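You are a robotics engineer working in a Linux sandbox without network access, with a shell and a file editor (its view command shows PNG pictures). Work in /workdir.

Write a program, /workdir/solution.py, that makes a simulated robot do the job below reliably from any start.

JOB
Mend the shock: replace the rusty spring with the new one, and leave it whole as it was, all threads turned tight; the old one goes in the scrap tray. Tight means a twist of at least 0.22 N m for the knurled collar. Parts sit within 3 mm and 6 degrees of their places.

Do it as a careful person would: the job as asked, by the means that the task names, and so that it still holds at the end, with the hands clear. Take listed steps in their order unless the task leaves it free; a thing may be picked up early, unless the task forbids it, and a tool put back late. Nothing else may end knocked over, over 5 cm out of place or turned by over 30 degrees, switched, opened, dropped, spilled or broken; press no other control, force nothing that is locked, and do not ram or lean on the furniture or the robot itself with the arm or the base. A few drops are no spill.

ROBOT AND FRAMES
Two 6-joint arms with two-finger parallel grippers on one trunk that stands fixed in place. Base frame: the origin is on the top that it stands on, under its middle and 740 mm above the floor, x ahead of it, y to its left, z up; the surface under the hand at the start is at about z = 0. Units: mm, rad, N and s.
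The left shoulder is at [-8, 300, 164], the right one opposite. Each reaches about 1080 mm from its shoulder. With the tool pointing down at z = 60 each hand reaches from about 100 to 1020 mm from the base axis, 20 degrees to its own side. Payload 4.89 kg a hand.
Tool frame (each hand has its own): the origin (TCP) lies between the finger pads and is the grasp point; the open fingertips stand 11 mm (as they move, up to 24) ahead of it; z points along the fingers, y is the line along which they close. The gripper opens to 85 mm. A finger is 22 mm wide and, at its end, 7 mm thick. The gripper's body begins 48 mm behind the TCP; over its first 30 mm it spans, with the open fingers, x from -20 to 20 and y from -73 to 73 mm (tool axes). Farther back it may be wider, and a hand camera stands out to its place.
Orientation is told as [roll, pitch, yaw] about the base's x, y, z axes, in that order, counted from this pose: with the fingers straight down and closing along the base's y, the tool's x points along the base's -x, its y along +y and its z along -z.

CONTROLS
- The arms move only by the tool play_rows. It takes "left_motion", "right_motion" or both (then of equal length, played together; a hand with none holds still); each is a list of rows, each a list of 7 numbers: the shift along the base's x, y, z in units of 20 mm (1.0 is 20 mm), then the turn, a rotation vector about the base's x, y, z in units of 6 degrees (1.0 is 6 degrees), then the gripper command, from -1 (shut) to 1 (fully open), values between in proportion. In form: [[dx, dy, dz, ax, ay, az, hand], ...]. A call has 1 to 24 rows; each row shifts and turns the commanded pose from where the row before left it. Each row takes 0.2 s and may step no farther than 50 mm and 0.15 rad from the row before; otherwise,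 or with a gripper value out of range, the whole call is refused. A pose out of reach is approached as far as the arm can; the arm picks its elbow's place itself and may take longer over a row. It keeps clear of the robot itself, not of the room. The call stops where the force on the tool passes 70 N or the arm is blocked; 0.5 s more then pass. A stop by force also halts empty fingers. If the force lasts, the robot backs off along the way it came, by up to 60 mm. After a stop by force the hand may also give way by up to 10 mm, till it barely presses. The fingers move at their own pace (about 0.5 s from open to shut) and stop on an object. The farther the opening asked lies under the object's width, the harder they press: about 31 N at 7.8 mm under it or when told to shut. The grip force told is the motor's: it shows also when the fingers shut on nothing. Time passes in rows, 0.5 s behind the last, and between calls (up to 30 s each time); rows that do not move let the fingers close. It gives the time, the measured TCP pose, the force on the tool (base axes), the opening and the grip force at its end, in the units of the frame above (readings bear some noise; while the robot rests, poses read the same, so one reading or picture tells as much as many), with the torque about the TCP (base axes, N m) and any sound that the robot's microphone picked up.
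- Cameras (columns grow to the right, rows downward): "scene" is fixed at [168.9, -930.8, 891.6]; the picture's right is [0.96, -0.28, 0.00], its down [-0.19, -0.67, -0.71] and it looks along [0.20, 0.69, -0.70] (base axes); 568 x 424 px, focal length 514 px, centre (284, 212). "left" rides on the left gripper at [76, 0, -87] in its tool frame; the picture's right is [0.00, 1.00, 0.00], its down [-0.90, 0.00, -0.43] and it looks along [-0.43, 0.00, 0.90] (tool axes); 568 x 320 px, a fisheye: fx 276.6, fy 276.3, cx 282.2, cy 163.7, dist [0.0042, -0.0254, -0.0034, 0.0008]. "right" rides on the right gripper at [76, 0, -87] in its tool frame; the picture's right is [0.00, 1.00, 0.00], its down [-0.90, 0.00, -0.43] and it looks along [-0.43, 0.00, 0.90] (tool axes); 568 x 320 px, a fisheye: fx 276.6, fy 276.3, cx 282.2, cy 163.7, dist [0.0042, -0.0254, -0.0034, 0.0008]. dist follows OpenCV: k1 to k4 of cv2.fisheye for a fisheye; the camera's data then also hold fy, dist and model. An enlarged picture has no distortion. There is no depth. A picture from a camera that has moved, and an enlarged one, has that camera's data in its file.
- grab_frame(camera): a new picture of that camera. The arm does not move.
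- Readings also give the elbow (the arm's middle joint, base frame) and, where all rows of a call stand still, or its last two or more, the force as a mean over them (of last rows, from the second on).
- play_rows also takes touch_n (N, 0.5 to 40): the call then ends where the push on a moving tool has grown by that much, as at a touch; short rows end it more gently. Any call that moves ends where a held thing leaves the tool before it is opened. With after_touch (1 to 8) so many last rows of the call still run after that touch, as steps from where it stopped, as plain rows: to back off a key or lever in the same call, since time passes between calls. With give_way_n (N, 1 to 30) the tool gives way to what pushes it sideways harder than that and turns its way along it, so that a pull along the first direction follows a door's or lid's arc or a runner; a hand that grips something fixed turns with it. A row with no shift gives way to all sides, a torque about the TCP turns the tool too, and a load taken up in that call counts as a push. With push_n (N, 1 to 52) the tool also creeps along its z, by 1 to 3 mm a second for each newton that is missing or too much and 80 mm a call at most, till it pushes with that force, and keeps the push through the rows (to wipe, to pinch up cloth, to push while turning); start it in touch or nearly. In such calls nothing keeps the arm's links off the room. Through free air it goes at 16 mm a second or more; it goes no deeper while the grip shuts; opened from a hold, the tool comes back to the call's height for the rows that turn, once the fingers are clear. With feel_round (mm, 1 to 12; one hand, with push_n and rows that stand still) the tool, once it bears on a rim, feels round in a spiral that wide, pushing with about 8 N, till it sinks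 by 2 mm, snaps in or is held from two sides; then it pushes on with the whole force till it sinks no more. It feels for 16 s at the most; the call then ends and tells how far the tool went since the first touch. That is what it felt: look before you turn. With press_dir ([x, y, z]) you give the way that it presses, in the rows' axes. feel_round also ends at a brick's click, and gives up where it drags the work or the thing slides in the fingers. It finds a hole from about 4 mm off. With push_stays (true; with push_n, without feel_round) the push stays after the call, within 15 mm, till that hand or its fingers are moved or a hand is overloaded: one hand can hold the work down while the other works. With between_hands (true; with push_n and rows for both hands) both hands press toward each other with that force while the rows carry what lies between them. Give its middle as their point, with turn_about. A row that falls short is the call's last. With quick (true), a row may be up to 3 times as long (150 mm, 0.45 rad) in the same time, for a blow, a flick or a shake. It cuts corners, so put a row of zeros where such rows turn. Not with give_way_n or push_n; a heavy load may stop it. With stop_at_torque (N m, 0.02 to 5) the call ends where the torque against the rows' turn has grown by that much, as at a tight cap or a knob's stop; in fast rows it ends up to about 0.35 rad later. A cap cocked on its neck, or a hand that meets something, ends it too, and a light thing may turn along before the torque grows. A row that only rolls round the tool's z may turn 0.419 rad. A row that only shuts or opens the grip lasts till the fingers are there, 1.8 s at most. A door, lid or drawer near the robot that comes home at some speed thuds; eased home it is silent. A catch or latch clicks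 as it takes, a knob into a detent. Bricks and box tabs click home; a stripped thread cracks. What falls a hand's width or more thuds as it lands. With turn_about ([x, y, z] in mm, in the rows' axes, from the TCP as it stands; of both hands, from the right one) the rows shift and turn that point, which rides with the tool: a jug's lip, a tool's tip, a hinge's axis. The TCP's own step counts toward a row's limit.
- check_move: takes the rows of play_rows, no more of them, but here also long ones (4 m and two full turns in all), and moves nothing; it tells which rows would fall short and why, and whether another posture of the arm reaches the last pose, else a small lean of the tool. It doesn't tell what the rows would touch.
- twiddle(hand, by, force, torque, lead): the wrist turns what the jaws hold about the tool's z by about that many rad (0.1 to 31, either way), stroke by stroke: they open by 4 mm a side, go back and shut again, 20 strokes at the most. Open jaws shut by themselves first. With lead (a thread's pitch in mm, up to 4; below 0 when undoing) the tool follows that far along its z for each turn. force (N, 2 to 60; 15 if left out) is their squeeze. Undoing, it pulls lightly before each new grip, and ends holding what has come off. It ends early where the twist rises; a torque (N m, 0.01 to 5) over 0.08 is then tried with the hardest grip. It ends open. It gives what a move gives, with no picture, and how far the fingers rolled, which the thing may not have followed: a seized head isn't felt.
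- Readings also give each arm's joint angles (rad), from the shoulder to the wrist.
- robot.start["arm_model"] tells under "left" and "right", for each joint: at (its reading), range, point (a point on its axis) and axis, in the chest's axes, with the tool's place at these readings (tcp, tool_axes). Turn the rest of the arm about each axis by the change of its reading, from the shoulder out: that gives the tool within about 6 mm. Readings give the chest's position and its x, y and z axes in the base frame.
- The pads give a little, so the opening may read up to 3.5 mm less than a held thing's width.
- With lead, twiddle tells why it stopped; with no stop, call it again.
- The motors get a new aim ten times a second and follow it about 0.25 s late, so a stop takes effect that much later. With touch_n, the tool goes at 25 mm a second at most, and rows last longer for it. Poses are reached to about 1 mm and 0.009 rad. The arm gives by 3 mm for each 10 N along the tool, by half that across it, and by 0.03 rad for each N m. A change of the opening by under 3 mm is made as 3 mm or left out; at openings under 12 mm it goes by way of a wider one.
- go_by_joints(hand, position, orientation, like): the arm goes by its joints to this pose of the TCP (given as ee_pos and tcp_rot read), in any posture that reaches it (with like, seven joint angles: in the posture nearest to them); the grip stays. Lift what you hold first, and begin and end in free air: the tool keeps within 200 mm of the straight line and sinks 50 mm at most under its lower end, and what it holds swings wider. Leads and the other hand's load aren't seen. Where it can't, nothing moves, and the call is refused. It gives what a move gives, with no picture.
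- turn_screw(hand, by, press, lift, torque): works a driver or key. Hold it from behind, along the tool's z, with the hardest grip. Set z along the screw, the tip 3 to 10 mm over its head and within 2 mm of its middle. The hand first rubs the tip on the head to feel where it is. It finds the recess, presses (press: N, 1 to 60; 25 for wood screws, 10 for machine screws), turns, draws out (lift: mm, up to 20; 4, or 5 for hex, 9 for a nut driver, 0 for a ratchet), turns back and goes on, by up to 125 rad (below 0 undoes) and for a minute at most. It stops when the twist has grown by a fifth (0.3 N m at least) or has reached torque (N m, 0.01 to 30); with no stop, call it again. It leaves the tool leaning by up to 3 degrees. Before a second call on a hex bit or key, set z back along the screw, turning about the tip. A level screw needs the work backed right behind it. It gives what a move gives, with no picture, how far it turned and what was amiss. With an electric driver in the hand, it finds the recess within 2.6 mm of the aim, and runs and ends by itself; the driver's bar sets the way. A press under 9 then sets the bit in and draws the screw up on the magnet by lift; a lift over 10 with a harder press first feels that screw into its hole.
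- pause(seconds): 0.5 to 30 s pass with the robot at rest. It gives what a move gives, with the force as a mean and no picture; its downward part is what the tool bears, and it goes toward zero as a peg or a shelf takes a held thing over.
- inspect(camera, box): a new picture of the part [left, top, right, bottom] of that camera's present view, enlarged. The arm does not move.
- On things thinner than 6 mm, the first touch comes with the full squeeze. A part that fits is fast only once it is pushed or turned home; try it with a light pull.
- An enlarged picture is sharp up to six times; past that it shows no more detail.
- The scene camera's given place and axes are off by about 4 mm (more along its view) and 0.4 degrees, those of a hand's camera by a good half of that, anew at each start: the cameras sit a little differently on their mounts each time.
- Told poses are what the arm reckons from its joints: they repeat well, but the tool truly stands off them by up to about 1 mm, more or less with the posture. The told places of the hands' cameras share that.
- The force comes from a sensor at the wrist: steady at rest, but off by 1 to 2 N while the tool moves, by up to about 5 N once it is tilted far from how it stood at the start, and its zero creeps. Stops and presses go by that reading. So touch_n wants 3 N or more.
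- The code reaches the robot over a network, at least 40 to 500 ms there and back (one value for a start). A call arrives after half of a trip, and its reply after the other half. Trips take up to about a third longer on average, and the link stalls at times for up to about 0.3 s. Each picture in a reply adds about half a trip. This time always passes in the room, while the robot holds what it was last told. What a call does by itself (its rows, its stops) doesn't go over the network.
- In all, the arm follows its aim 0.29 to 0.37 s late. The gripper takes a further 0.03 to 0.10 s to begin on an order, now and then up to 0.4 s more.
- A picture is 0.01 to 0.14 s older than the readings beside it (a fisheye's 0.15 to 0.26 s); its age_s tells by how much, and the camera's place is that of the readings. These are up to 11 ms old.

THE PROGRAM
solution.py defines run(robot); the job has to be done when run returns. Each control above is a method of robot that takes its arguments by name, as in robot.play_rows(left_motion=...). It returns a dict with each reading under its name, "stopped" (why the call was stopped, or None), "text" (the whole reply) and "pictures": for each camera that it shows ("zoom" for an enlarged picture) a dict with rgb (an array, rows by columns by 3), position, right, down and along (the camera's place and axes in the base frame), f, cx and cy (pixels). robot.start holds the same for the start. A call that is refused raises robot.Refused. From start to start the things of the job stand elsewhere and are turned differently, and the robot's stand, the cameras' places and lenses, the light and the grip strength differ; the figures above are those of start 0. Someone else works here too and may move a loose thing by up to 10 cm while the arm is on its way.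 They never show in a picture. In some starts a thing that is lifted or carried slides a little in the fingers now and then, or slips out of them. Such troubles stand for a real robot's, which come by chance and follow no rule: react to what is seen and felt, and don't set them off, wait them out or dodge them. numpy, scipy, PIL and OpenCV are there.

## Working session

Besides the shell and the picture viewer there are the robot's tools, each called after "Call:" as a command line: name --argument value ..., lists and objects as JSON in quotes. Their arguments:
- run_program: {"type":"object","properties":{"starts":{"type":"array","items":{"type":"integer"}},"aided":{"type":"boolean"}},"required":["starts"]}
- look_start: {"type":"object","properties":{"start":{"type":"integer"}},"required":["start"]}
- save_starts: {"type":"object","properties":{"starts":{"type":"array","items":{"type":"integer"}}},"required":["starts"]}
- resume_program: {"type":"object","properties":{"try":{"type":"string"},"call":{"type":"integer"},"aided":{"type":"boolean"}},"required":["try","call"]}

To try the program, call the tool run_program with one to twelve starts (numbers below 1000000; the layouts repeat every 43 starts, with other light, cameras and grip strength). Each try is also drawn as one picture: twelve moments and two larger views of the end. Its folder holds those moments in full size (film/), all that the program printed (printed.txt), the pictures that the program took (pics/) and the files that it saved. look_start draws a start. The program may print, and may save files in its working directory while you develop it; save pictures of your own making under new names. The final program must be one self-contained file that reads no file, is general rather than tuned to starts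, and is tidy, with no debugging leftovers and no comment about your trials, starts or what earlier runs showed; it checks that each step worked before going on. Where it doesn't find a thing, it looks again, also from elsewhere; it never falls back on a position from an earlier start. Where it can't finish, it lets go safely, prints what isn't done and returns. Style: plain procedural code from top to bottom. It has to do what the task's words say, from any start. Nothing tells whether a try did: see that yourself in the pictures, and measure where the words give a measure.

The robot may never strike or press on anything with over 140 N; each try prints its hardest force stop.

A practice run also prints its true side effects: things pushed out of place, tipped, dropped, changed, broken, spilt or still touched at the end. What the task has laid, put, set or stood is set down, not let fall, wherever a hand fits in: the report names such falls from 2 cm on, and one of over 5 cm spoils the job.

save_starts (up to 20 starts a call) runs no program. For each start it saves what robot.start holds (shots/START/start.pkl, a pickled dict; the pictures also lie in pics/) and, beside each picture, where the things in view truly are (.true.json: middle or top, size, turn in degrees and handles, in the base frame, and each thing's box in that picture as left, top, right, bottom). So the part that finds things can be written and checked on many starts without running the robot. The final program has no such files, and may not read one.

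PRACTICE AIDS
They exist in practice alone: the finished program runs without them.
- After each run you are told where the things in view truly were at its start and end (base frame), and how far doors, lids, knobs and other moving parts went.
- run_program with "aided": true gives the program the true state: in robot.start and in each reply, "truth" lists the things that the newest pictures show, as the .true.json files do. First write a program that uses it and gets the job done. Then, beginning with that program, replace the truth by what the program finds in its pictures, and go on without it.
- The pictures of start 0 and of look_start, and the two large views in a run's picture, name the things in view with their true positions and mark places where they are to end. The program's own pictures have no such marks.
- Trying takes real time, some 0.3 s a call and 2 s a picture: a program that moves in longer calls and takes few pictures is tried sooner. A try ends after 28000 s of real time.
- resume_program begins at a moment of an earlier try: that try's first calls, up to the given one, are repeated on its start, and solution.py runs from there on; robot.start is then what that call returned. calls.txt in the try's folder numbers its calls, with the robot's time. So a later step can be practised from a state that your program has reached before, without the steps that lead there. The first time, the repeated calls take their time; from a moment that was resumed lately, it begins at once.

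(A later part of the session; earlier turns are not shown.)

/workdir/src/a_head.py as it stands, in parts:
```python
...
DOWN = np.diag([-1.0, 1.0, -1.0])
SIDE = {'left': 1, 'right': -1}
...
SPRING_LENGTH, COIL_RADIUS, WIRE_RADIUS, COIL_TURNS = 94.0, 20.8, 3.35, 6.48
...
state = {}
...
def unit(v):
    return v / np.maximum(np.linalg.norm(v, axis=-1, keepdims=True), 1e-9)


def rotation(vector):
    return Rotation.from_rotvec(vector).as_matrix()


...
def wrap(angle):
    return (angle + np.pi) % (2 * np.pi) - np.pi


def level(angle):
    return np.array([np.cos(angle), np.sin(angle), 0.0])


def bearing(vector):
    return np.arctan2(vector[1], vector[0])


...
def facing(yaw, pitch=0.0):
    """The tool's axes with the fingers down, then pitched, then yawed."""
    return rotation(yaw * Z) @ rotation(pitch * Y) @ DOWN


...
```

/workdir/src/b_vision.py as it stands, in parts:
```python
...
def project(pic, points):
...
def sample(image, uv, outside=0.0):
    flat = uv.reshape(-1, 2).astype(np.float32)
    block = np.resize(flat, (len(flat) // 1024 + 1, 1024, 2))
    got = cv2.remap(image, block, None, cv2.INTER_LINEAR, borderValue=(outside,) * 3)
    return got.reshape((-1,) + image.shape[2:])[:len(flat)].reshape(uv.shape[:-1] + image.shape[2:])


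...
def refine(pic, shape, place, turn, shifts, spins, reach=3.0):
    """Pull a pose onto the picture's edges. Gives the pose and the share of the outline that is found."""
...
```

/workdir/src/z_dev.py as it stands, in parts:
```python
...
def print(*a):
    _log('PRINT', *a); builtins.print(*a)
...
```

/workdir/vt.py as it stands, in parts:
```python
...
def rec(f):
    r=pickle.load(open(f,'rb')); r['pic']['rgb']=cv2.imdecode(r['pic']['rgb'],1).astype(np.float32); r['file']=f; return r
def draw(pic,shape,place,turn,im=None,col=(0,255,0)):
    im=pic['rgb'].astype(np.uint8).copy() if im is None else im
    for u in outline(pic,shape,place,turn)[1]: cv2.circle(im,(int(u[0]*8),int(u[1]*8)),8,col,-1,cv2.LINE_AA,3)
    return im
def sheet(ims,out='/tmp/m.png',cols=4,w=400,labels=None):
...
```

```bash
cd /workdir && grep -h '^\* \(fit_resting\|check_hold\|look_on\|measure\)' runs/019*/log.txt | cut -c1-215 | sed 's/cpu.*//' | sort -s -k2,3 | awk 'NR%2==0' | head -90; grep -h "heard" runs/019*/log.txt | sed 's/.*heard/heard/' | cut -c1-40| sort | uniq -c
```

```text
* check_hold collar inhand [0.9, 0.0, 17.7] ax [0.003, -0.002, -1.0] ph 150 world [350.4, -151.8, 220.5] [0.93] true [([350.0, -151.0, 221.0], -160.0, 0)] 
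* check_hold collar inhand [-0.8, -0.0, 19.1] ax [-0.001, -0.002, -1.0] ph -48 world [349.1, 151.5, 236.3] [0.92] true [([350.0, 151.0, 237.0], -135.0, 0)] 
* check_hold collar inhand [0.8, 0.0, 18.7] ax [0.011, -0.0, -1.0] ph -76 world [350.0, -151.4, 237.3] [0.92] true [([350.0, -151.0, 238.0], -162.0, 0)] 
* check_hold collar inhand [-0.1, 0.0, 18.1] ax [0.006, 0.0, -1.0] ph -48 world [350.0, 149.4, 237.5] [0.9] true [([349.0, 150.0, 238.0], -149.0, 0)] 
* check_hold collar inhand [0.2, 0.0, 18.1] ax [0.005, 0.002, -1.0] ph 120 world [349.6, -50.2, 220.2] [0.85] true [([350.0, -50.0, 220.0], -142.0, 0)] 
* check_hold first bush inhand [-6.2, -0.0, 18.2] ax [-1.0, -0.003, 0.012] ph -18 world [349.5, -117.1, 236.0] [0.9] true [([349.0, -119.0, 237.0], 27.0, 90), ([350.0, -161.0, 195.0], 90.0, 90)] 
* check_hold first bush inhand [-5.9, -0.0, 18.2] ax [-1.0, 0.0, 0.01] ph -11 world [349.6, -114.8, 237.3] [0.92] true [([350.0, -118.0, 238.0], -50.0, 90), ([350.0, -161.0, 195.0], 90.0, 90)] 
* check_hold first bush inhand [-6.4, -0.0, 18.9] ax [-1.0, 0.001, -0.015] ph 172 world [350.5, 175.7, 238.6] [0.83] true [([350.0, 173.0, 240.0], 1.0, 90), ([495.0, 202.0, 10.0], -120.0, 90)] 
* check_hold first bush inhand [-5.8, 0.0, 17.2] ax [-1.0, -0.003, 0.019] ph 5 world [350.3, -123.1, 239.9] [0.89] true [([350.0, -125.0, 241.0], -1.0, 90), ([465.0, -57.0, 10.0], 60.0, 90)] 
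* check_hold first bush inhand [-5.7, 0.0, 17.9] ax [-1.0, 0.002, -0.018] ph -173 world [349.3, 183.0, 236.5] [0.89] true [([349.0, 181.0, 238.0], 5.0, 90), ([350.0, 139.0, 195.0], 90.0, 90)] 
* check_hold first bush inhand [-6.2, -0.0, 17.7] ax [-1.0, 0.001, 0.011] ph -15 world [349.4, -16.3, 236.9] [0.92] true [([350.0, -18.0, 238.0], -131.0, 90), ([350.0, -61.0, 195.0], 90.0, 90)] 
* check_hold first bush inhand [-6.1, -0.0, 18.7] ax [-1.0, -0.005, -0.019] ph -160 world [349.7, 183.8, 236.4] [0.91] true [([350.0, 182.0, 238.0], 119.0, 90), ([350.0, 139.0, 195.0], 90.0, 90)] 
* check_hold new spring inhand [0.8, -0.0, 57.2] ax [-0.006, 0.002, -1.0] ph -94 world [349.3, -150.8, 262.3] [0.89] true [([350.0, -151.0, 262.0], 63.0, 0)] 
* check_hold new spring inhand [-0.1, -0.0, 57.3] ax [-0.006, -0.002, -1.0] ph -72 world [349.5, -151.0, 262.1] [0.94] true [([349.0, -150.0, 261.0], 58.0, 0)] 
* check_hold rusty spring inhand [0.7, -0.0, 53.9] ax [0.019, -0.0, -1.0] ph -61 world [428.2, 127.4, 275.7] [0.47, 0.48, 0.48, 0.41, 0.48] true [([429.0, 127.0, 272.0], -90.0, 0)] 
* check_hold rusty spring inhand [-0.2, -0.0, 57.5] ax [0.008, 0.007, -1.0] ph -52 world [430.5, 126.2, 272.1] [0.45, 0.47, 0.43, 0.4, 0.38] true [([430.0, 126.0, 271.0], -90.0, 0)] 
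* check_hold second bush inhand [-6.6, 0.0, 18.4] ax [-1.0, 0.004, -0.019] ph 168 world [349.9, -184.1, 236.8] [0.97] true [([221.0, 38.0, 10.0], 45.0, 90), ([350.0, -181.0, 238.0], 121.0, 90)] 
* check_hold second bush inhand [-6.0, 0.0, 18.0] ax [-1.0, -0.0, -0.031] ph -172 world [349.3, -183.0, 237.3] [0.96] true [([472.0, -56.0, 10.0], 60.0, 90), ([350.0, -181.0, 238.0], 152.0, 90)] 
* check_hold second bush inhand [-7.8, -0.0, 17.7] ax [-1.0, 0.001, -0.016] ph 176 world [349.6, 125.4, 239.3] [0.87] true [([350.0, 161.0, 195.0], 0.0, 90), ([350.0, 127.0, 240.0], 0.0, 90)] 
* check_hold second bush inhand [-3.8, -0.0, 17.4] ax [-1.0, 0.001, -0.024] ph 175 world [350.1, -181.1, 240.1] [0.91] true [([350.0, -138.0, 195.0], 2.0, 90), ([350.0, -177.0, 240.0], -177.0, 89)] 
* check_hold second bush inhand [-6.8, 0.0, 18.3] ax [-1.0, 0.001, -0.019] ph -173 world [350.0, 115.8, 236.0] [0.91] true [([503.0, 152.0, 10.0], 30.0, 90), ([350.0, 119.0, 237.0], 165.0, 90)] 
* check_hold second bush inhand [-5.4, 0.0, 17.0] ax [-1.0, 0.002, -0.024] ph -172 world [349.5, -77.5, 239.0] [0.94] true [([350.0, -38.0, 195.0], 1.0, 90), ([350.0, -75.0, 240.0], -1.0, 90)] 
* check_hold washer inhand [0.3, -0.0, 19.0] ax [0.013, 0.005, -1.0] ph -179 world [349.4, -150.4, 235.8] [0.8] true [([349.0, -150.0, 236.0], -91.0, 0)] 
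* check_hold washer inhand [-0.4, 0.0, 20.0] ax [0.01, -0.002, -1.0] ph -179 world [349.9, 150.5, 234.6] [0.82] true [([349.0, 150.0, 235.0], -88.0, 1)] 
* check_hold washer inhand [0.4, -0.0, 20.3] ax [0.011, 0.007, -1.0] ph 179 world [350.2, -151.1, 235.4] [0.82] true [([350.0, -151.0, 236.0], -90.0, 0)] 
* check_hold washer inhand [0.0, -0.0, 20.0] ax [0.008, -0.0, -1.0] ph -179 world [350.4, 149.2, 234.8] [0.74] true [([350.0, 149.0, 236.0], -91.0, 0)] 
* check_hold washer inhand [-0.8, -0.0, 19.9] ax [0.027, 0.002, -1.0] ph 150 world [349.7, -50.8, 217.9] [0.88] true [([350.0, -51.0, 219.0], -98.0, 0)] 
* fit_resting collar [460.8, -50.4, 5.7] ax [0.0, 0.0, 1.0] ph 0 0.95 [0.95] true [([461.0, -50.0, 6.0], 63.0, 0)] 
* fit_resting collar [209.0, -21.9, 5.7] ax [0.0, 0.0, 1.0] ph 0 0.94 [0.94] true [([209.0, -21.0, 6.0], 34.0, 0)] 
* fit_resting first bush [295.8, -106.7, 9.8] ax [-0.972, -0.022, -0.236] ph 0 0.24 [0.1, 0.09, 0.07, 0.07, 0.09, 0.13, 0.07, 0.11] true [([221.0, 38.0, 10.0], 45.0, 90), ([350.0, -161.0, 195.0], 90.0, 90)] 
* fit_resting first bush [316.5, -161.2, 8.4] ax [0.958, 0.015, 0.285] ph 5 0.63 [0.34, 0.36, 0.27, 0.27, 0.39, 0.4, 0.42, 0.45] true [([221.0, 38.0, 10.0], 45.0, 90), ([350.0, -161.0, 195.0], 90.0, 90)] 
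* fit_resting first bush [218.7, 38.7, 9.3] ax [0.719, -0.695, 0.0] ph -44 0.89 [0.43, 0.43, 0.27, 0.27, 0.52, 0.62, 0.31, 0.45] true [([221.0, 38.0, 10.0], 45.0, 90), ([350.0, -161.0, 195.0], 90.0, 90)] 
* fit_resting first bush [408.3, 15.6, 9.3] ax [0.867, -0.499, 0.0] ph -29 0.91 [0.32, 0.33, 0.35, 0.54, 0.53, 0.59, 0.3, 0.29] true [([411.0, 13.0, 10.0], 59.0, 90), ([495.0, 202.0, 10.0], -120.0, 90)] 
* fit_resting first bush [487.9, 10.6, 9.3] ax [0.884, -0.467, 0.0] ph -27 0.84 [0.36, 0.32, 0.24, 0.32, 0.29, 0.39, 0.45, 0.5] true [([491.0, 9.0, 10.0], 60.0, 90), ([228.0, 31.0, 10.0], -135.0, 90)] 
* fit_resting new spring [249.6, -209.0, 47.5] ax [0.0, 0.0, 1.0] ph -102 0.85 [0.84, 0.83, 0.85] true [([249.0, -208.0, 48.0], 82.0, 0)] 
* fit_resting new spring [195.3, 125.7, 47.5] ax [0.0, 0.0, 1.0] ph 90 0.90 [0.89, 0.9, 0.64, 0.74] true [([195.0, 125.0, 48.0], -81.0, 0)] 
* fit_resting new spring [256.9, -162.0, 47.5] ax [0.0, 0.0, 1.0] ph -143 0.80 [0.68, 0.77, 0.8, 0.74, 0.83] true [([257.0, -161.0, 48.0], 70.0, 0)] 
* fit_resting new spring [359.8, -64.0, 49.5] ax [-0.003, -0.003, 1.0] ph -46 0.77 [0.75, 0.82, 0.6, 0.77, 0.75, 0.76] true [([359.0, -64.0, 48.0], 94.0, 0)] 
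* fit_resting new spring [367.1, -13.3, 47.5] ax [0.0, 0.0, 1.0] ph -173 0.85 [0.85, 0.8, 0.83] true [([368.0, -14.0, 48.0], 25.0, 0)] 
* fit_resting new spring [304.8, -289.7, 47.5] ax [0.0, 0.0, 1.0] ph -133 0.76 [0.68, 0.79, 0.76, 0.82, 0.58, 0.67] true [([305.0, -290.0, 48.0], 93.0, 0)] 
* fit_resting new spring [213.7, -330.7, 24.4] ax [0.843, 0.537, -0.006] ph 120 0.95 [0.3, 0.29, 0.33, 0.95, 0.79, 0.94, 0.73, 0.93] true [([213.0, -331.0, 24.0], 122.0, 90)] 
* fit_resting new spring [269.7, 112.2, 47.5] ax [0.0, 0.0, 1.0] ph -134 0.87 [0.82, 0.87, 0.82] true [([270.0, 112.0, 48.0], 41.0, 0)] 
* fit_resting rusty spring [432.0, 128.5, 48.0] ax [0.004, 0.002, 1.0] ph -1 0.66 [0.48, 0.61, 0.21, 0.23, 0.22, 0.23, 0.28, 0.27] true [([432.0, 129.0, 52.0], -105.0, 0)] 
* fit_resting rusty spring [430.7, 127.0, 51.4] ax [0.008, -0.002, 1.0] ph 47 0.75 [0.44, 0.57, 0.65, 0.73, 0.61, 0.75] true [([431.0, 128.0, 52.0], -105.0, 0)] 
* fit_resting second bush [315.5, -7.4, 9.3] ax [0.872, -0.489, 0.0] ph -29 0.87 [0.26, 0.29, 0.33, 0.68, 0.35, 0.4, 0.31, 0.37] true [([350.0, -138.0, 195.0], 2.0, 90), ([318.0, -8.0, 10.0], 60.0, 90)] 
* fit_resting second bush [462.7, -56.0, 9.3] ax [0.877, -0.481, 0.0] ph -28 0.82 [0.4, 0.53, 0.47, 0.54, 0.34, 0.44, 0.36, 0.38] true [([350.0, -138.0, 195.0], 2.0, 90), ([465.0, -57.0, 10.0], 60.0, 90)] 
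* fit_resting washer [232.1, -57.8, 4.3] ax [0.0, 0.0, 1.0] ph 0 0.97 [0.97] true [([232.0, -57.0, 5.0], -151.0, 0)] 
* fit_resting washer [264.5, 74.8, 4.3] ax [0.0, 0.0, 1.0] ph 0 0.95 [0.95] true [([265.0, 76.0, 5.0], -134.0, 0)] 
* look_on_shock collar [349.8, -150.9, 166.3] ax [-0.007, -0.035, 0.999] ph 0 [0.93] true [([350.0, -150.0, 166.0], -171.0, 0)] 
* look_on_shock collar [350.2, -150.9, 166.1] ax [-0.006, -0.032, 0.999] ph 0 [0.92] true [([350.0, -150.0, 166.0], -177.0, 0)] 
* look_on_shock new spring [348.0, -150.7, 105.2] ax [0.016, 0.004, 1.0] ph -86 [0.84, 0.8, 0.79] true [([349.0, -150.0, 104.0], 64.0, 0)] 
* look_on_shock new spring [348.8, -151.5, 105.5] ax [0.022, 0.004, 1.0] ph -87 [0.85, 0.79, 0.83] true [([350.0, -151.0, 104.0], 58.0, 0)] 
* look_on_shock rusty spring [348.1, -151.5, 108.4] ax [0.02, 0.01, 1.0] ph -121 [0.59, 0.61, 0.61] true [([350.0, -150.0, 104.0], -90.0, 0)] 
* look_on_shock rusty spring [347.9, -151.1, 109.2] ax [0.018, 0.011, 1.0] ph -119 [0.6, 0.6, 0.59] true [([350.0, -150.0, 104.0], -90.0, 0)] 
* look_on_shock rusty spring [347.8, -50.5, 109.5] ax [0.014, 0.015, 1.0] ph -119 [0.57, 0.57, 0.54] true [([350.0, -50.0, 104.0], -96.0, 0)] 
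* look_on_shock washer [349.6, -151.3, 155.0] ax [-0.223, -0.008, 0.975] ph 0 [0.86] true [([350.0, -151.0, 156.0], -91.0, 0)] 
* look_on_shock washer [349.5, 151.2, 153.3] ax [-0.217, -0.007, 0.976] ph 0 [0.83] true [([350.0, 150.0, 156.0], -88.0, 0)] 
* look_on_shock washer [349.9, -151.1, 154.9] ax [-0.219, 0.003, 0.976] ph 0 [0.86] true [([350.0, -151.0, 156.0], -90.0, 0)] 
* look_on_shock washer [349.9, -49.9, 154.9] ax [-0.239, 0.004, 0.971] ph 0 [0.82] true [([350.0, -50.0, 156.0], -90.0, 0)] 
* look_on_shock washer [349.2, 150.3, 153.7] ax [-0.224, -0.015, 0.975] ph 0 [0.78] true [([350.0, 150.0, 156.0], -90.0, 0)] 
* measure_shock True left shock [349.78, -150.74, 195.0] yaw -0.001 mount [0.03, 0.97, -1.03] true [([350.0, -150.0, 166.0], -90.0, 0)] 
* measure_shock True left shock [349.68, -149.03, 195.01] yaw -0.009 mount [0.16, -1.31, 2.31] true [([350.0, -150.0, 166.0], -90.0, 0)] 
* measure_shock True left shock [350.11, 150.56, 195.0] yaw 0.009 mount [-2.06, -1.41, -1.2] true [([350.0, 150.0, 166.0], -90.0, 0)] 
* measure_shock True left shock [350.11, -150.83, 195.0] yaw -0.007 mount [1.13, -0.04, 0.86] true [([350.0, -150.0, 166.0], -90.0, 0)] 
* measure_shock True left shock [350.89, -149.83, 195.01] yaw -0.003 mount [-1.21, 0.05, 4.78] true [([350.0, -150.0, 166.0], -90.0, 0)] 
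* measure_shock True left shock [350.65, -149.84, 195.0] yaw -0.000 mount [-1.18, -0.92, -0.3] true [([350.0, -150.0, 166.0], -90.0, 0)] 
* measure_shock True left shock [350.03, 148.95, 195.01] yaw 0.006 mount [-0.78, -1.91, 5.34] true [([350.0, 150.0, 166.0], -90.0, 0)] 
* measure_shock True left shock [199.56, -100.13, 195.01] yaw -0.009 mount [-0.54, -1.71, 3.25] true [([200.0, -100.0, 166.0], -90.0, 0)] 
* measure_shock True left shock [349.22, -149.19, 195.0] yaw -0.008 mount [-0.47, 0.03, 0.87] true [([350.0, -150.0, 166.0], -90.0, 0)] 
* measure_shock True left shock [349.64, -50.16, 195.0] yaw -0.004 mount [1.08, -2.13, -3.06] true [([350.0, -50.0, 166.0], -90.0, 0)] 
* measure_shock True left shock [349.19, 150.13, 195.0] yaw -0.001 mount [-1.43, 0.18, 1.66] true [([350.0, 150.0, 166.0], -90.0, 0)] 
* measure_shock True left shock [350.35, -148.56, 195.01] yaw 0.001 mount [-0.07, 0.9, 4.07] true [([350.0, -150.0, 166.0], -90.0, 0)] 
     18 heard: pop
      2 heard: snap
      3 heard: snap, snap
      1 heard: thud | stopped in row 4 (left han
      1 heard: thud | stopped in row 4 (right ha
```

```bash
cd /workdir && cat > /tmp/t.py <<'E'
exec(open('vt.py').read())
R=[rec(f) for f in sorted(glob.glob('runs/019*/view_*.pkl'))]
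from collections import Counter
print(Counter((r['caller'],r['locals'].get('name')) for r in R))
S=[r for r in R if r['locals'].get('name') in ('rusty spring','new spring') and r['caller'] in('check_hold','look_for')]
S=[r for r in S if r['locals']['name']=='rusty spring']+[r for r in S if r['caller']=='check_hold' and r['locals']['name']=='new spring']
sheet([r['pic']['rgb'] for r in S],labels=[r['file'][5:] for r in S])
E
python3 /tmp/t.py
```

```text
Counter({('measure_shock', None): 120, ('look_for', 'new spring'): 17, ('check_hold', 'first bush'): 14, ('check_hold', 'second bush'): 12, ('check_hold', 'collar'): 11, ('look_on_shock', 'washer'): 10, ('check_hold', 'washer'): 10, ('look_for', 'first bush'): 5, ('look_on_shock', 'rusty spring'): 5, ('check_hold', 'rusty spring'): 4, ('look_for', 'rusty spring'): 4, ('check_hold', 'new spring'): 4, ('look_on_shock', 'new spring'): 4, ('look_for', 'washer'): 4, ('look_for', 'collar'): 4, ('look_on_shock', 'collar'): 4, ('look_for', 'second bush'): 4, ('sweep_guesses', 'first bush'): 1})
```

View /tmp/m.png

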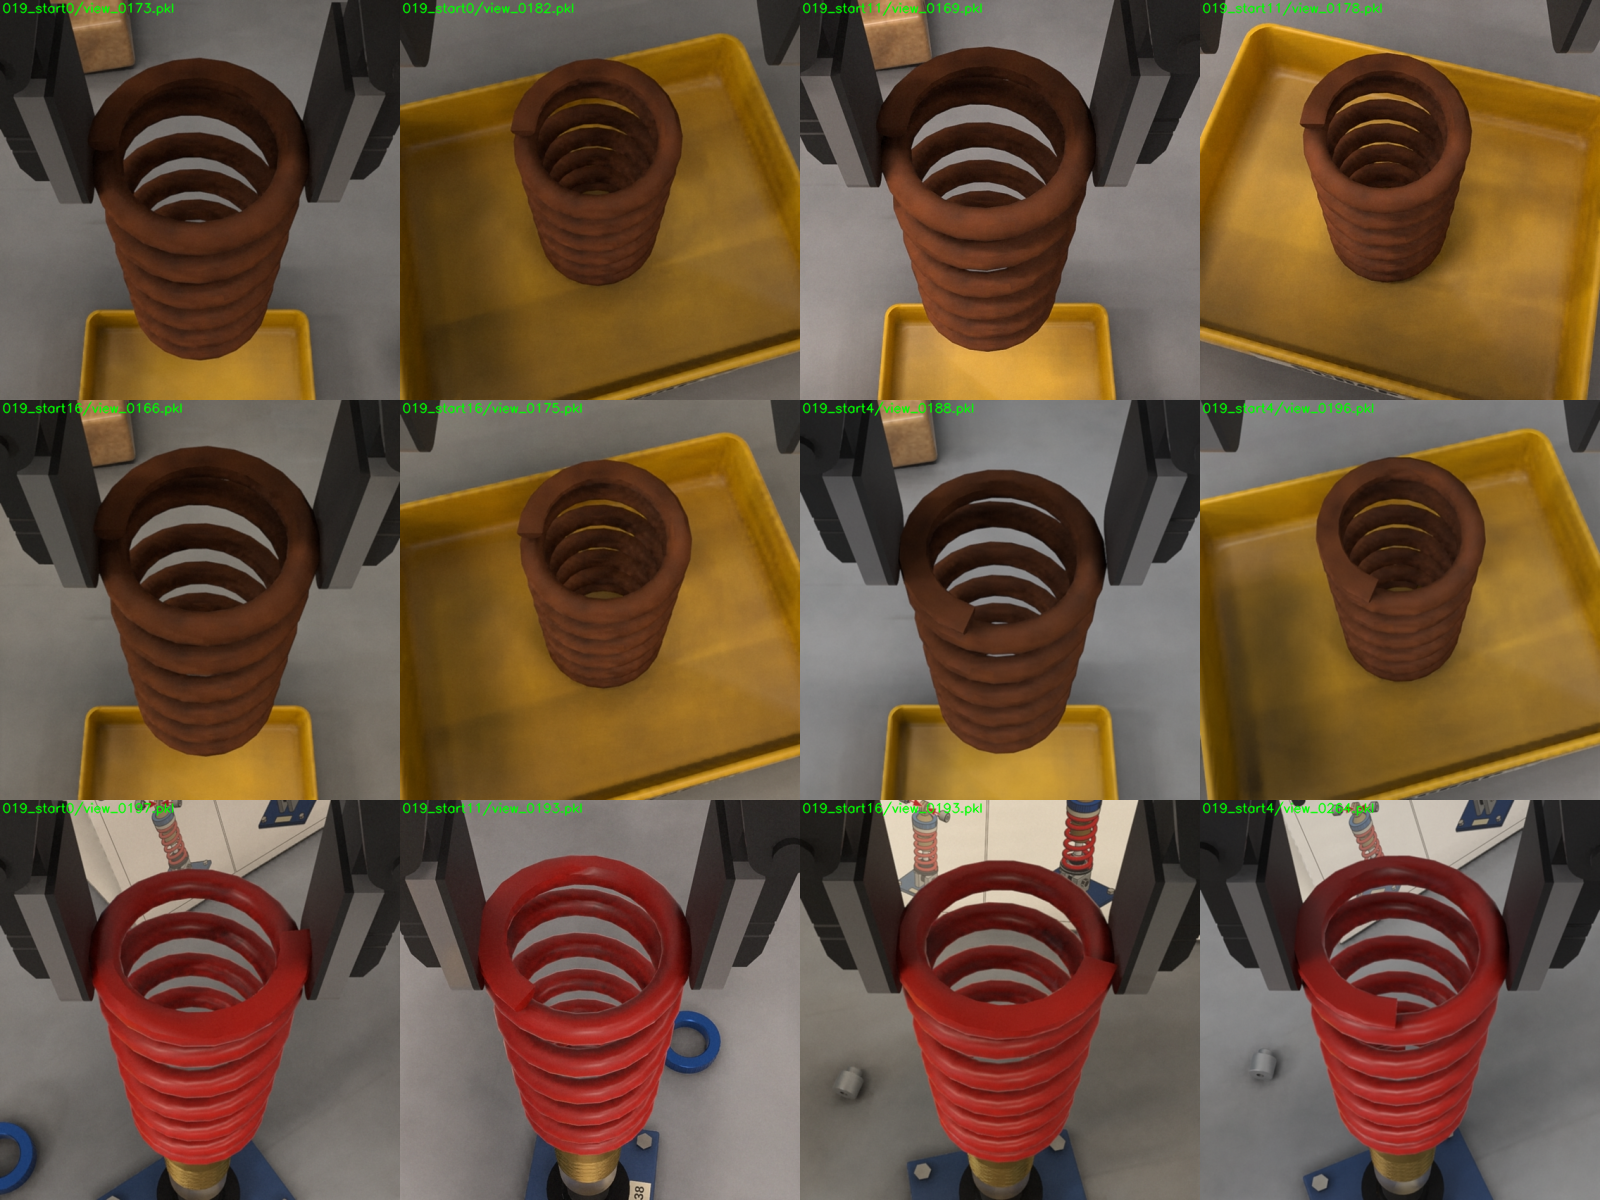

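```bash
cd /workdir && cat > /tmp/t.py <<'E'
exec(open('vt.py').read())
R=[rec(f) for f in sorted(glob.glob('runs/019*/view_*.pkl'))]
S=[r for r in R if r['locals'].get('name') in ('rusty spring','new spring') and r['caller'] in('check_hold','look_for','look_on_shock')]
def wire_end(pic, place, turn):
    angles=np.radians(np.arange(0,360,1.0))
    ring=np.array([[r*np.cos(angles),r*np.sin(angles),np.full(360,47.0)] for r in np.arange(-2.6,2.7,0.65)+COIL_RADIUS]).transpose(0,2,1)
    strip=np.log(sample(pic['rgb'],project(pic,place+ring@turn.T))+12)
    step=(np.roll(strip,1,1)+np.roll(strip,2,1)-np.roll(strip,-1,1)-np.roll(strip,-2,1))
    sc=np.linalg.norm(step.mean(0),axis=-1)
    return sc, strip
ims=[];L=[]
for r in S:
    n=r['locals']['name']; t=[t for t in r['truth'] if t['name']==n]
    if not t or t[0]['tilt']>20: continue
    t=t[0]; pic=r['pic']
    if r['caller']=='look_on_shock': pic['shock']=(r['state']['shock']['left'],np.eye(3))
    p0=np.array(t['centre']); ph=np.radians(t['yaw']+180)
    out=[]
    for d in np.radians(np.arange(0,360,30)):
        f=refine(pic,'spring',p0,rotation((ph+d)*Z),[X,Y,Z],[Z],2.0); out.append(f)
    f=out[0]; b=max(out,key=lambda f:f[2])
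    sc,strip=wire_end(pic,b[0],np.eye(3))
    k=sc.argmax(); s2=sc.copy(); s2[(np.arange(-8,9)+k)%360]=0
    e=lambda f: np.degrees(wrap(bearing(f[1][:,0])-ph))
    print(r['file'][9:],r['caller'][:9],n[:3],'true-seeded %.2f dph %.0f dp %s | best %.2f dph %.0f dp %s | wire %.0f %.2f/%.2f'%(f[2],e(f),(f[0]-p0).round(1),b[2],e(b),(b[0]-p0).round(1),np.degrees(wrap(np.radians(k)-ph)),sc[k],s2.max()))
    if r['caller']=='check_hold': ims.append(draw(pic,'spring',f[0],f[1])); L.append(r['file'][5:])
sheet(ims[:4],cols=2,w=700,labels=L)
E
python3 /tmp/t.py
```

```text
start0/view_0045.pkl look_for new true-seeded 0.85 dph 1 dp [ 0.3 -0.6  0.3] | best 0.86 dph 21 dp [ 0.4 -0.7  0.8] | wire 123 0.82/0.65
start0/view_0161.pkl look_on_s rus true-seeded 0.75 dph -2 dp [-0.  -1.1  0.3] | best 0.75 dph -2 dp [-0.  -1.1  0.3] | wire 1 1.36/0.76
start0/view_0173.pkl check_hol rus true-seeded 0.82 dph -0 dp [-0.3 -0.6  0.1] | best 0.84 dph -8 dp [-0.3 -0.6 -0.1] | wire 60 1.57/0.88
start0/view_0182.pkl look_for rus true-seeded 0.77 dph 2 dp [-0.5 -0.5  0.8] | best 0.77 dph 2 dp [-0.5 -0.5  0.8] | wire 0 0.74/0.31
start0/view_0186.pkl look_for new true-seeded 0.86 dph 0 dp [ 0.4 -0.9  0.1] | best 0.87 dph 21 dp [ 0.4 -0.9  0.9] | wire 122 0.80/0.71
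start0/view_0197.pkl check_hol new true-seeded 0.91 dph 4 dp [-0.9 -0.2  0.5] | best 0.92 dph 12 dp [-0.8 -0.3  0.7] | wire 53 1.20/1.04
start0/view_0208.pkl look_on_s new true-seeded 0.85 dph -3 dp [-0.3 -0.8  1.3] | best 0.87 dph 27 dp [-0.3 -0.8  2.1] | wire -1 1.34/1.01
start1/view_0044.pkl look_for new true-seeded 0.86 dph -8 dp [-0.8  1.7  0.4] | best 0.86 dph -31 dp [-0.8  1.6 -0.5] | wire 114 0.66/0.63
start11/view_0046.pkl look_for new true-seeded 0.89 dph -1 dp [ 0.3  0.6 -0.2] | best 0.89 dph -20 dp [ 0.2  0.7 -0.9] | wire 0 1.20/0.40
start11/view_0157.pkl look_on_s rus true-seeded 0.67 dph -2 dp [ 0.1 -0.2  0.7] | best 0.67 dph -2 dp [ 0.1 -0.2  0.7] | wire -86 0.96/0.68
start11/view_0169.pkl check_hol rus true-seeded 0.84 dph 4 dp [-0.4  0.4  0.8] | best 0.85 dph -3 dp [-0.5  0.4  0.5] | wire 64 1.62/0.92
start11/view_0178.pkl look_for rus true-seeded 0.73 dph 7 dp [-0.   1.   0.2] | best 0.76 dph 23 dp [0.2 1.1 0.5] | wire 1 1.76/0.35
start11/view_0182.pkl look_for new true-seeded 0.90 dph -1 dp [ 0.7  0.7 -0.2] | best 0.90 dph -1 dp [ 0.7  0.7 -0.2] | wire 0 1.50/0.40
start11/view_0193.pkl check_hol new true-seeded 0.91 dph 4 dp [-0.3  0.7  0.6] | best 0.92 dph 23 dp [-0.3  0.5  1. ] | wire 13 1.33/1.29
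start11/view_0204.pkl look_on_s new true-seeded 0.90 dph -1 dp [-0.3  1.1  1.6] | best 0.90 dph -1 dp [-0.3  1.1  1.6] | wire -60 1.00/0.63
start16/view_0044.pkl look_for new true-seeded 0.85 dph 3 dp [-0.3 -1.   1.3] | best 0.87 dph 24 dp [-0.1 -1.   1.5] | wire 44 1.03/0.90
start16/view_0154.pkl look_on_s rus true-seeded 0.72 dph -2 dp [-0.  -0.8  1.1] | best 0.72 dph -2 dp [-0.  -0.8  1.1] | wire 0 1.25/0.83
start16/view_0166.pkl check_hol rus true-seeded 0.87 dph 5 dp [ 0.  -1.5  0.9] | best 0.87 dph -4 dp [-0.1 -1.5  0.7] | wire 60 1.51/0.93
start16/view_0175.pkl look_for rus true-seeded 0.77 dph 3 dp [-0.3 -0.9  0.8] | best 0.78 dph -15 dp [-0.4 -0.9  0.2] | wire -1 0.87/0.29
start16/view_0179.pkl look_for new true-seeded 0.83 dph 2 dp [-0.5 -0.8  0.9] | best 0.84 dph 24 dp [-0.3 -0.9  1.1] | wire 48 1.20/1.11
start16/view_0193.pkl check_hol new true-seeded 0.92 dph 5 dp [ 0.5 -1.4  1.2] | best 0.92 dph 5 dp [ 0.5 -1.4  1.2] | wire 77 2.07/1.57
start16/view_0203.pkl look_on_s new true-seeded 0.85 dph -2 dp [-0.4 -0.3  1.9] | best 0.85 dph -2 dp [-0.4 -0.3  1.9] | wire 0 1.40/0.77
start21/view_0045.pkl look_for new true-seeded 0.81 dph -0 dp [ 0.9 -0.1  0.3] | best 0.81 dph -0 dp [ 0.9 -0.1  0.3] | wire 0 1.32/0.29
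start26/view_0045.pkl look_for new true-seeded 0.87 dph -0 dp [-0.3 -0.8 -0.2] | best 0.87 dph -0 dp [-0.3 -0.8 -0.2] | wire 0 0.90/0.31
start37/view_0045.pkl look_for new true-seeded 0.84 dph 0 dp [-0.9  0.6 -0.2] | best 0.84 dph 0 dp [-0.9  0.6 -0.2] | wire 86 0.68/0.64
start4/view_0045.pkl look_for new true-seeded 0.87 dph -0 dp [ 0.1  0.2 -0.1] | best 0.87 dph -0 dp [ 0.1  0.2 -0.1] | wire 0 0.62/0.22
start4/view_0160.pkl look_on_s rus true-seeded 0.66 dph -2 dp [ 0.3 -1.6  0.4] | best 0.68 dph -58 dp [-0.1 -1.7 -0.1] | wire -1 1.14/0.84
start4/view_0175.pkl look_on_s rus true-seeded 0.73 dph -1 dp [ 0.3 -0.1  0.5] | best 0.73 dph -1 dp [ 0.3 -0.1  0.5] | wire 1 0.99/0.81
start4/view_0188.pkl check_hol rus true-seeded 0.81 dph -4 dp [-1.  -0.3  1.1] | best 0.82 dph -13 dp [-1.  -0.3  0.7] | wire 0 1.80/1.09
start4/view_0196.pkl look_for rus true-seeded 0.73 dph 2 dp [-0.3  0.3  0.9] | best 0.73 dph 19 dp [-0.3  0.3  1.5] | wire 1 1.89/0.46
start4/view_0201.pkl look_for new true-seeded 0.82 dph 0 dp [ 0.2  0.1 -0. ] | best 0.84 dph -20 dp [ 0.1  0.1 -0.6] | wire 1 0.82/0.22
start6/view_0045.pkl look_for new true-seeded 0.85 dph 1 dp [-0.6  0.1  0.2] | best 0.85 dph 1 dp [-0.6  0.1  0.2] | wire -1 0.73/0.25
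start8/view_0046.pkl look_for new true-seeded 0.88 dph 3 dp [0.4 1.7 0.3] | best 0.89 dph -14 dp [ 0.4  1.7 -0.3] | wire 70 1.16/0.61
```

View /tmp/m.png

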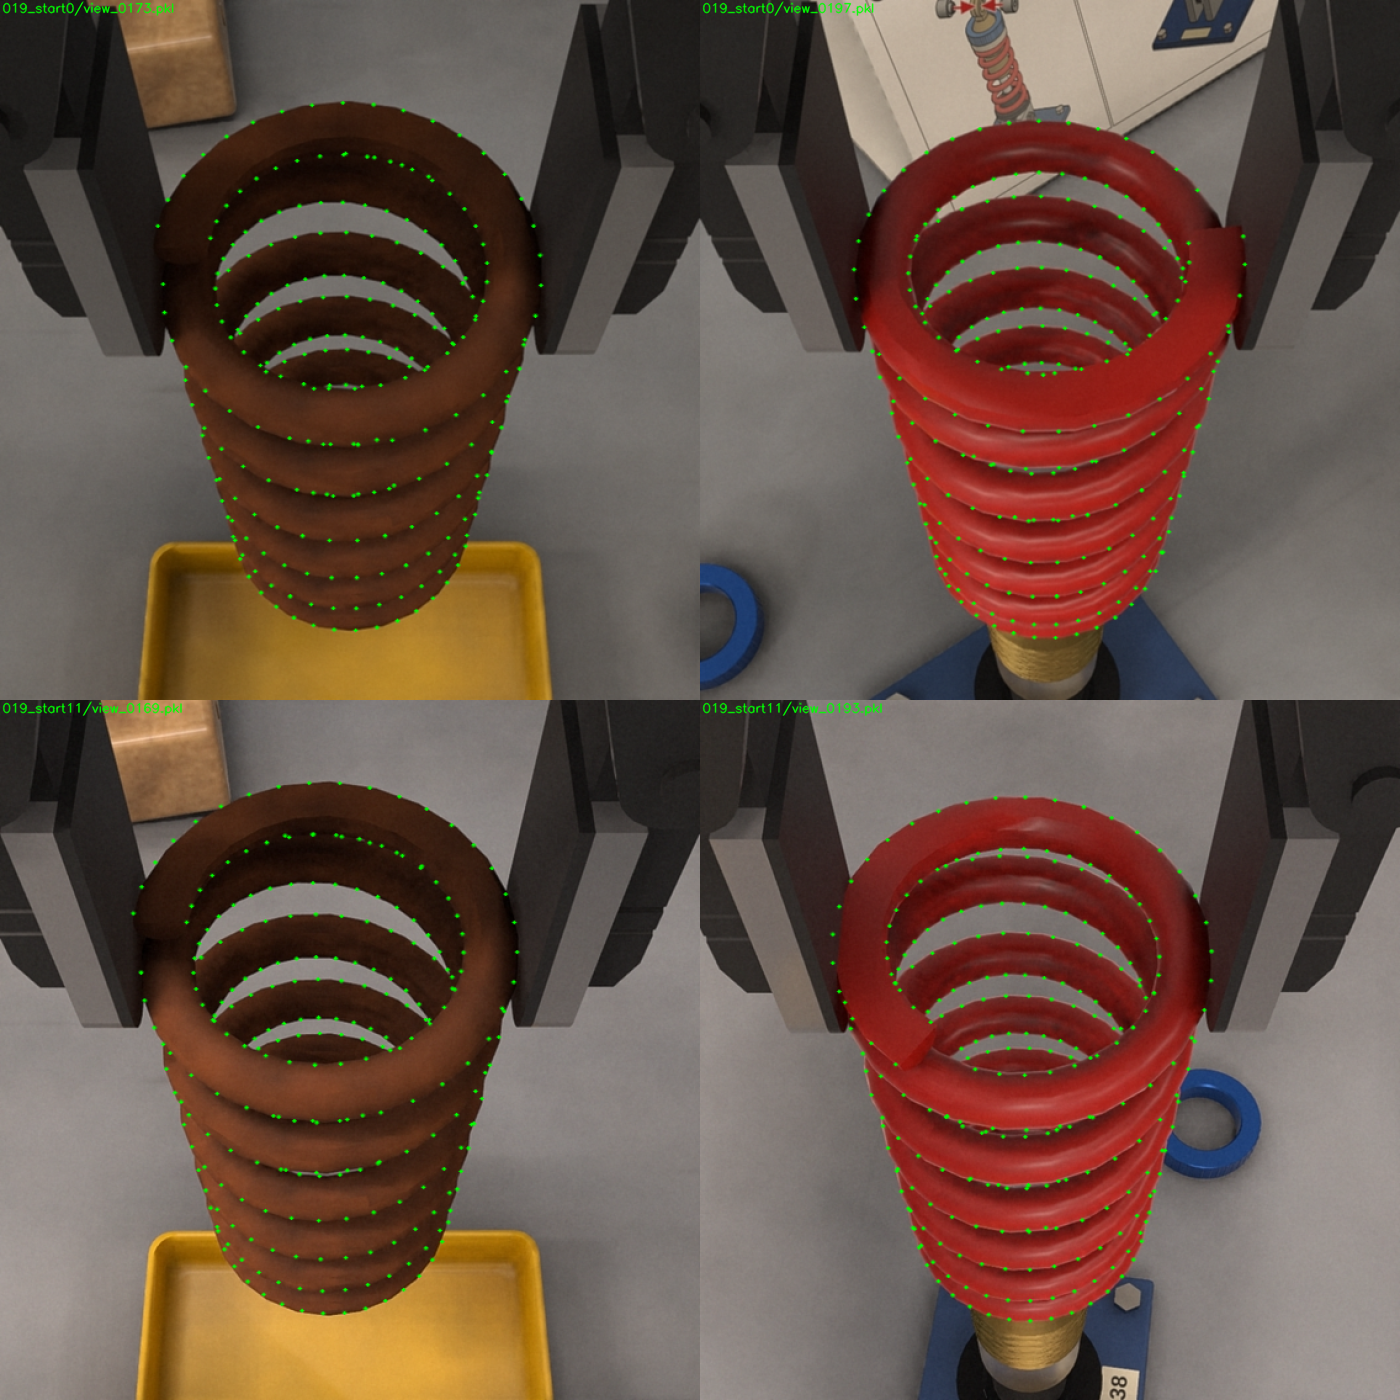

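```bash
cd /workdir && cat > /tmp/t.py <<'E'
exec(open('vt.py').read())
R=[rec(f) for f in sorted(glob.glob('runs/019*/view_*.pkl'))]
S=[r for r in R if r['locals'].get('name') in ('rusty spring','new spring') and r['caller'] in('check_hold','look_for','look_on_shock')]
def wire_end(pic, place, turn):
    angles=np.radians(np.arange(-70,70.1,1.0))
    ring=np.array([[r*np.cos(angles),r*np.sin(angles),np.full(len(angles),47.0)] for r in np.arange(-2.6,2.7,0.65)+COIL_RADIUS]).transpose(0,2,1)
    strip=np.log(sample(pic['rgb'],project(pic,place+ring@turn.T))[...,0]+12)
    step=(np.roll(strip,1,1)+np.roll(strip,2,1)-np.roll(strip,-1,1)-np.roll(strip,-2,1))
    sc=np.abs(np.median(step,0))*np.exp(-(angles/1.0)**2)
    sc[:3]=sc[-3:]=0
    return sc, angles
for r in S:
    n=r['locals']['name']; t=[t for t in r['truth'] if t['name']==n]
    if not t or t[0]['tilt']>20: continue
    t=t[0]; pic=r['pic']
    if r['caller']=='look_on_shock': pic['shock']=(r['state']['shock']['left'],np.eye(3))
    p0=np.array(t['centre'])+[1,-1,1]; ph=np.radians(t['yaw']+180)
    out=[refine(pic,'spring',p0,rotation((d)*Z),[X,Y,Z],[Z],2.0) for d in np.radians(np.arange(0,360,30))]
    b=max(out,key=lambda f:f[2])
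    sc,an=wire_end(pic,b[0],b[1])
    k=sc.argmax(); s2=sc.copy(); s2[max(k-8,0):k+9]=0
    e=lambda f: np.degrees(wrap(bearing(f[1][:,0])-ph))
    print(r['file'][9:],r['caller'][:9],n[:3],'best %.2f dph %.0f | wire %.0f %.2f/%.2f'%(b[2],e(b),e(b)+np.degrees(an[k]),sc[k],s2.max()))
E
python3 /tmp/t.py
```

```text
start0/view_0045.pkl look_for new best 0.87 dph 4 | wire 1 0.57/0.11
start0/view_0161.pkl look_on_s rus best 0.76 dph 27 | wire 3 0.64/0.09
start0/view_0173.pkl check_hol rus best 0.82 dph 11 | wire 8 0.59/0.29
start0/view_0182.pkl look_for rus best 0.76 dph -7 | wire 1 0.37/0.08
start0/view_0186.pkl look_for new best 0.87 dph -17 | wire 1 0.43/0.09
start0/view_0197.pkl check_hol new best 0.92 dph 12 | wire 0 0.58/0.44
start0/view_0208.pkl look_on_s new best 0.84 dph -37 | wire 1 0.53/0.08
start1/view_0044.pkl look_for new best 0.69 dph 155 | wire 157 1.43/1.28
start11/view_0046.pkl look_for new best 0.89 dph 16 | wire 2 0.60/0.07
start11/view_0157.pkl look_on_s rus best 0.66 dph 27 | wire 1 0.40/0.12
start11/view_0169.pkl check_hol rus best 0.85 dph 5 | wire 18 0.55/0.45
start11/view_0178.pkl look_for rus best 0.75 dph 34 | wire 2 0.66/0.13
start11/view_0182.pkl look_for new best 0.89 dph -5 | wire 0 0.61/0.12
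start11/view_0193.pkl check_hol new best 0.92 dph 24 | wire 4 0.40/0.14
start11/view_0204.pkl look_on_s new best 0.74 dph 119 | wire 119 0.07/0.07
start16/view_0044.pkl look_for new best 0.87 dph 14 | wire -1 0.45/0.13
start16/view_0154.pkl look_on_s rus best 0.71 dph 27 | wire 2 0.60/0.15
start16/view_0166.pkl check_hol rus best 0.88 dph 6 | wire 6 0.55/0.39
start16/view_0175.pkl look_for rus best 0.75 dph 28 | wire 1 0.36/0.16
start16/view_0179.pkl look_for new best 0.84 dph 13 | wire -0 0.49/0.11
start16/view_0193.pkl check_hol new best 0.91 dph 29 | wire -1 0.71/0.63
start16/view_0203.pkl look_on_s new best 0.85 dph 28 | wire -1 0.58/0.12
start21/view_0045.pkl look_for new best 0.84 dph -9 | wire 1 1.00/0.12
start26/view_0045.pkl look_for new best 0.86 dph -7 | wire 2 0.29/0.07
start37/view_0045.pkl look_for new best 0.76 dph 56 | wire 86 0.52/0.28
start4/view_0045.pkl look_for new best 0.86 dph -6 | wire 0 0.34/0.07
start4/view_0160.pkl look_on_s rus best 0.68 dph 27 | wire 2 0.56/0.08
start4/view_0175.pkl look_on_s rus best 0.71 dph -24 | wire 1 0.55/0.32
start4/view_0188.pkl check_hol rus best 0.82 dph -7 | wire -0 1.11/0.17
start4/view_0196.pkl look_for rus best 0.73 dph 5 | wire -0 1.13/0.16
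start4/view_0201.pkl look_for new best 0.83 dph 14 | wire -0 0.55/0.05
start6/view_0045.pkl look_for new best 0.87 dph 12 | wire -0 0.51/0.09
start8/view_0046.pkl look_for new best 0.89 dph -4 | wire 1 0.33/0.07
```

```bash
cd /workdir && cat > /tmp/t.py <<'E'
exec(open('vt.py').read())
state['foot']={'left':np.array([60,420,164.]),'right':np.array([60,-420,164.])}
def pan(hand, place, turn=DOWN):
    out = place - 242 * turn[:, 2] - state['foot'][hand]
    return bearing(out) + SIDE[hand] * np.arcsin(min(134 / np.hypot(out[0], out[1]), 1.0))
def arm(hand,place,turn):
    shoulder, side = state['foot'][hand], SIDE[hand]
    forward = level(pan(hand, place, turn)); inward = side * np.cross(forward, Z)
    wrist = place - 242 * turn[:, 2]
    bend = wrist - 100 * unit(side * np.cross(inward, turn[:, 2]))
    end = bend - 127 * inward
    r, h = (end - shoulder) @ forward, end[2] - shoulder[2]; d=np.hypot(r,h)
    lift = np.arctan2(h, r) + np.arccos((425**2 + d*d - 392**2) / (2*425*d))
    elbow = shoulder + 425 * (np.cos(lift) * forward + np.sin(lift) * Z)
    return dict(f=forward,n=inward,wrist=wrist,bend=bend,end=end,elbow=elbow,lift=np.degrees(lift))
for p,s in (([323.1,-27.7,28],[350,150,206]),([333,-.6,31.5],[350,150,206])):
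    a=arm('left',np.array(p),DOWN); d=np.array(s)-a['end']
    print({k:np.round(v,1) for k,v in a.items()},'shock rel end f,n,z',round(d@a['f']),round(d@a['n']),round(d[2]))
for p,pt in (([246.6,-347.4,450.3],.115),([261.7,-360,452],.147),([330,-420,450],.3),([196,-304,228],0),([411,-381,444],0)):
    a=arm('right',np.array(p),facing(-1.1 if pt<.2 else 0,pt)); d=np.array([197,-306,96])-state['foot']['right']
    print('lift',a['lift'].round(),'pan',np.degrees(bearing(a['f'])).round(),'spring rel f,n,z',round(d@a['f']),round(d@a['n']),round(d[2]))
print(arm('left',np.array([560.4,7,381.1]),DOWN))
E
python3 /tmp/t.py; ls runs/019_start27/film runs/019_start26/film
```

```text
{'f': array([ 0.7, -0.7,  0. ]), 'n': array([-0.7, -0.7,  0. ]), 'wrist': array([323.1, -27.7, 270. ]), 'bend': array([251.9,  42.5, 270. ]), 'end': array([341.1, 132.9, 270. ]), 'elbow': array([161.6, 319.8, 564.3]), 'lift': np.float64(70.4)} shock rel end f,n,z -6 -18 -64
{'f': array([ 0.7, -0.7,  0. ]), 'n': array([-0.7, -0.7,  0. ]), 'wrist': array([333. ,  -0.6, 273.5]), 'bend': array([258.1,  65.7, 273.5]), 'end': array([342.3, 160.8, 273.5]), 'elbow': array([154.7, 336.2, 569.7]), 'lift': np.float64(72.7)} shock rel end f,n,z 13 3 -68
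lift 130.0 pan -27.0 spring rel f,n,z 69 164 -68
lift 128.0 pan -30.0 spring rel f,n,z 61 167 -68
lift 110.0 pan -23.0 spring rel f,n,z 81 159 -68
lift 149.0 pan -8.0 spring rel f,n,z 120 132 -68
lift 110.0 pan -16.0 spring rel f,n,z 100 147 -68
{'f': array([ 0.8860804 , -0.46353158,  0.        ]), 'n': array([-0.46353158, -0.8860804 ,  0.        ]), 'wrist': array([560.4,   7. , 623.1]), 'bend': array([471.79196022,  53.35315833, 623.1       ]), 'end': array([530.6604713 , 165.88536884, 623.1       ]), 'elbow': array([190.72750683, 351.61305862, 562.57062762]), 'lift': np.float64(69.68750310224391)}
runs/019_start26/film:
00_0s.png
01_17s.png
02_38s.png
03_67s.png
04_84s.png
05_103s.png
06_121s.png
07_145s.png
08_180s.png
09_227s.png
10_270s.png
11_309s.png

runs/019_start27/film:
00_0s.png
01_13s.png
02_18s.png
03_31s.png
04_44s.png
05_49s.png
06_61s.png
07_69s.png
08_79s.png
09_90s.png
10_96s.png
11_106s.png
```

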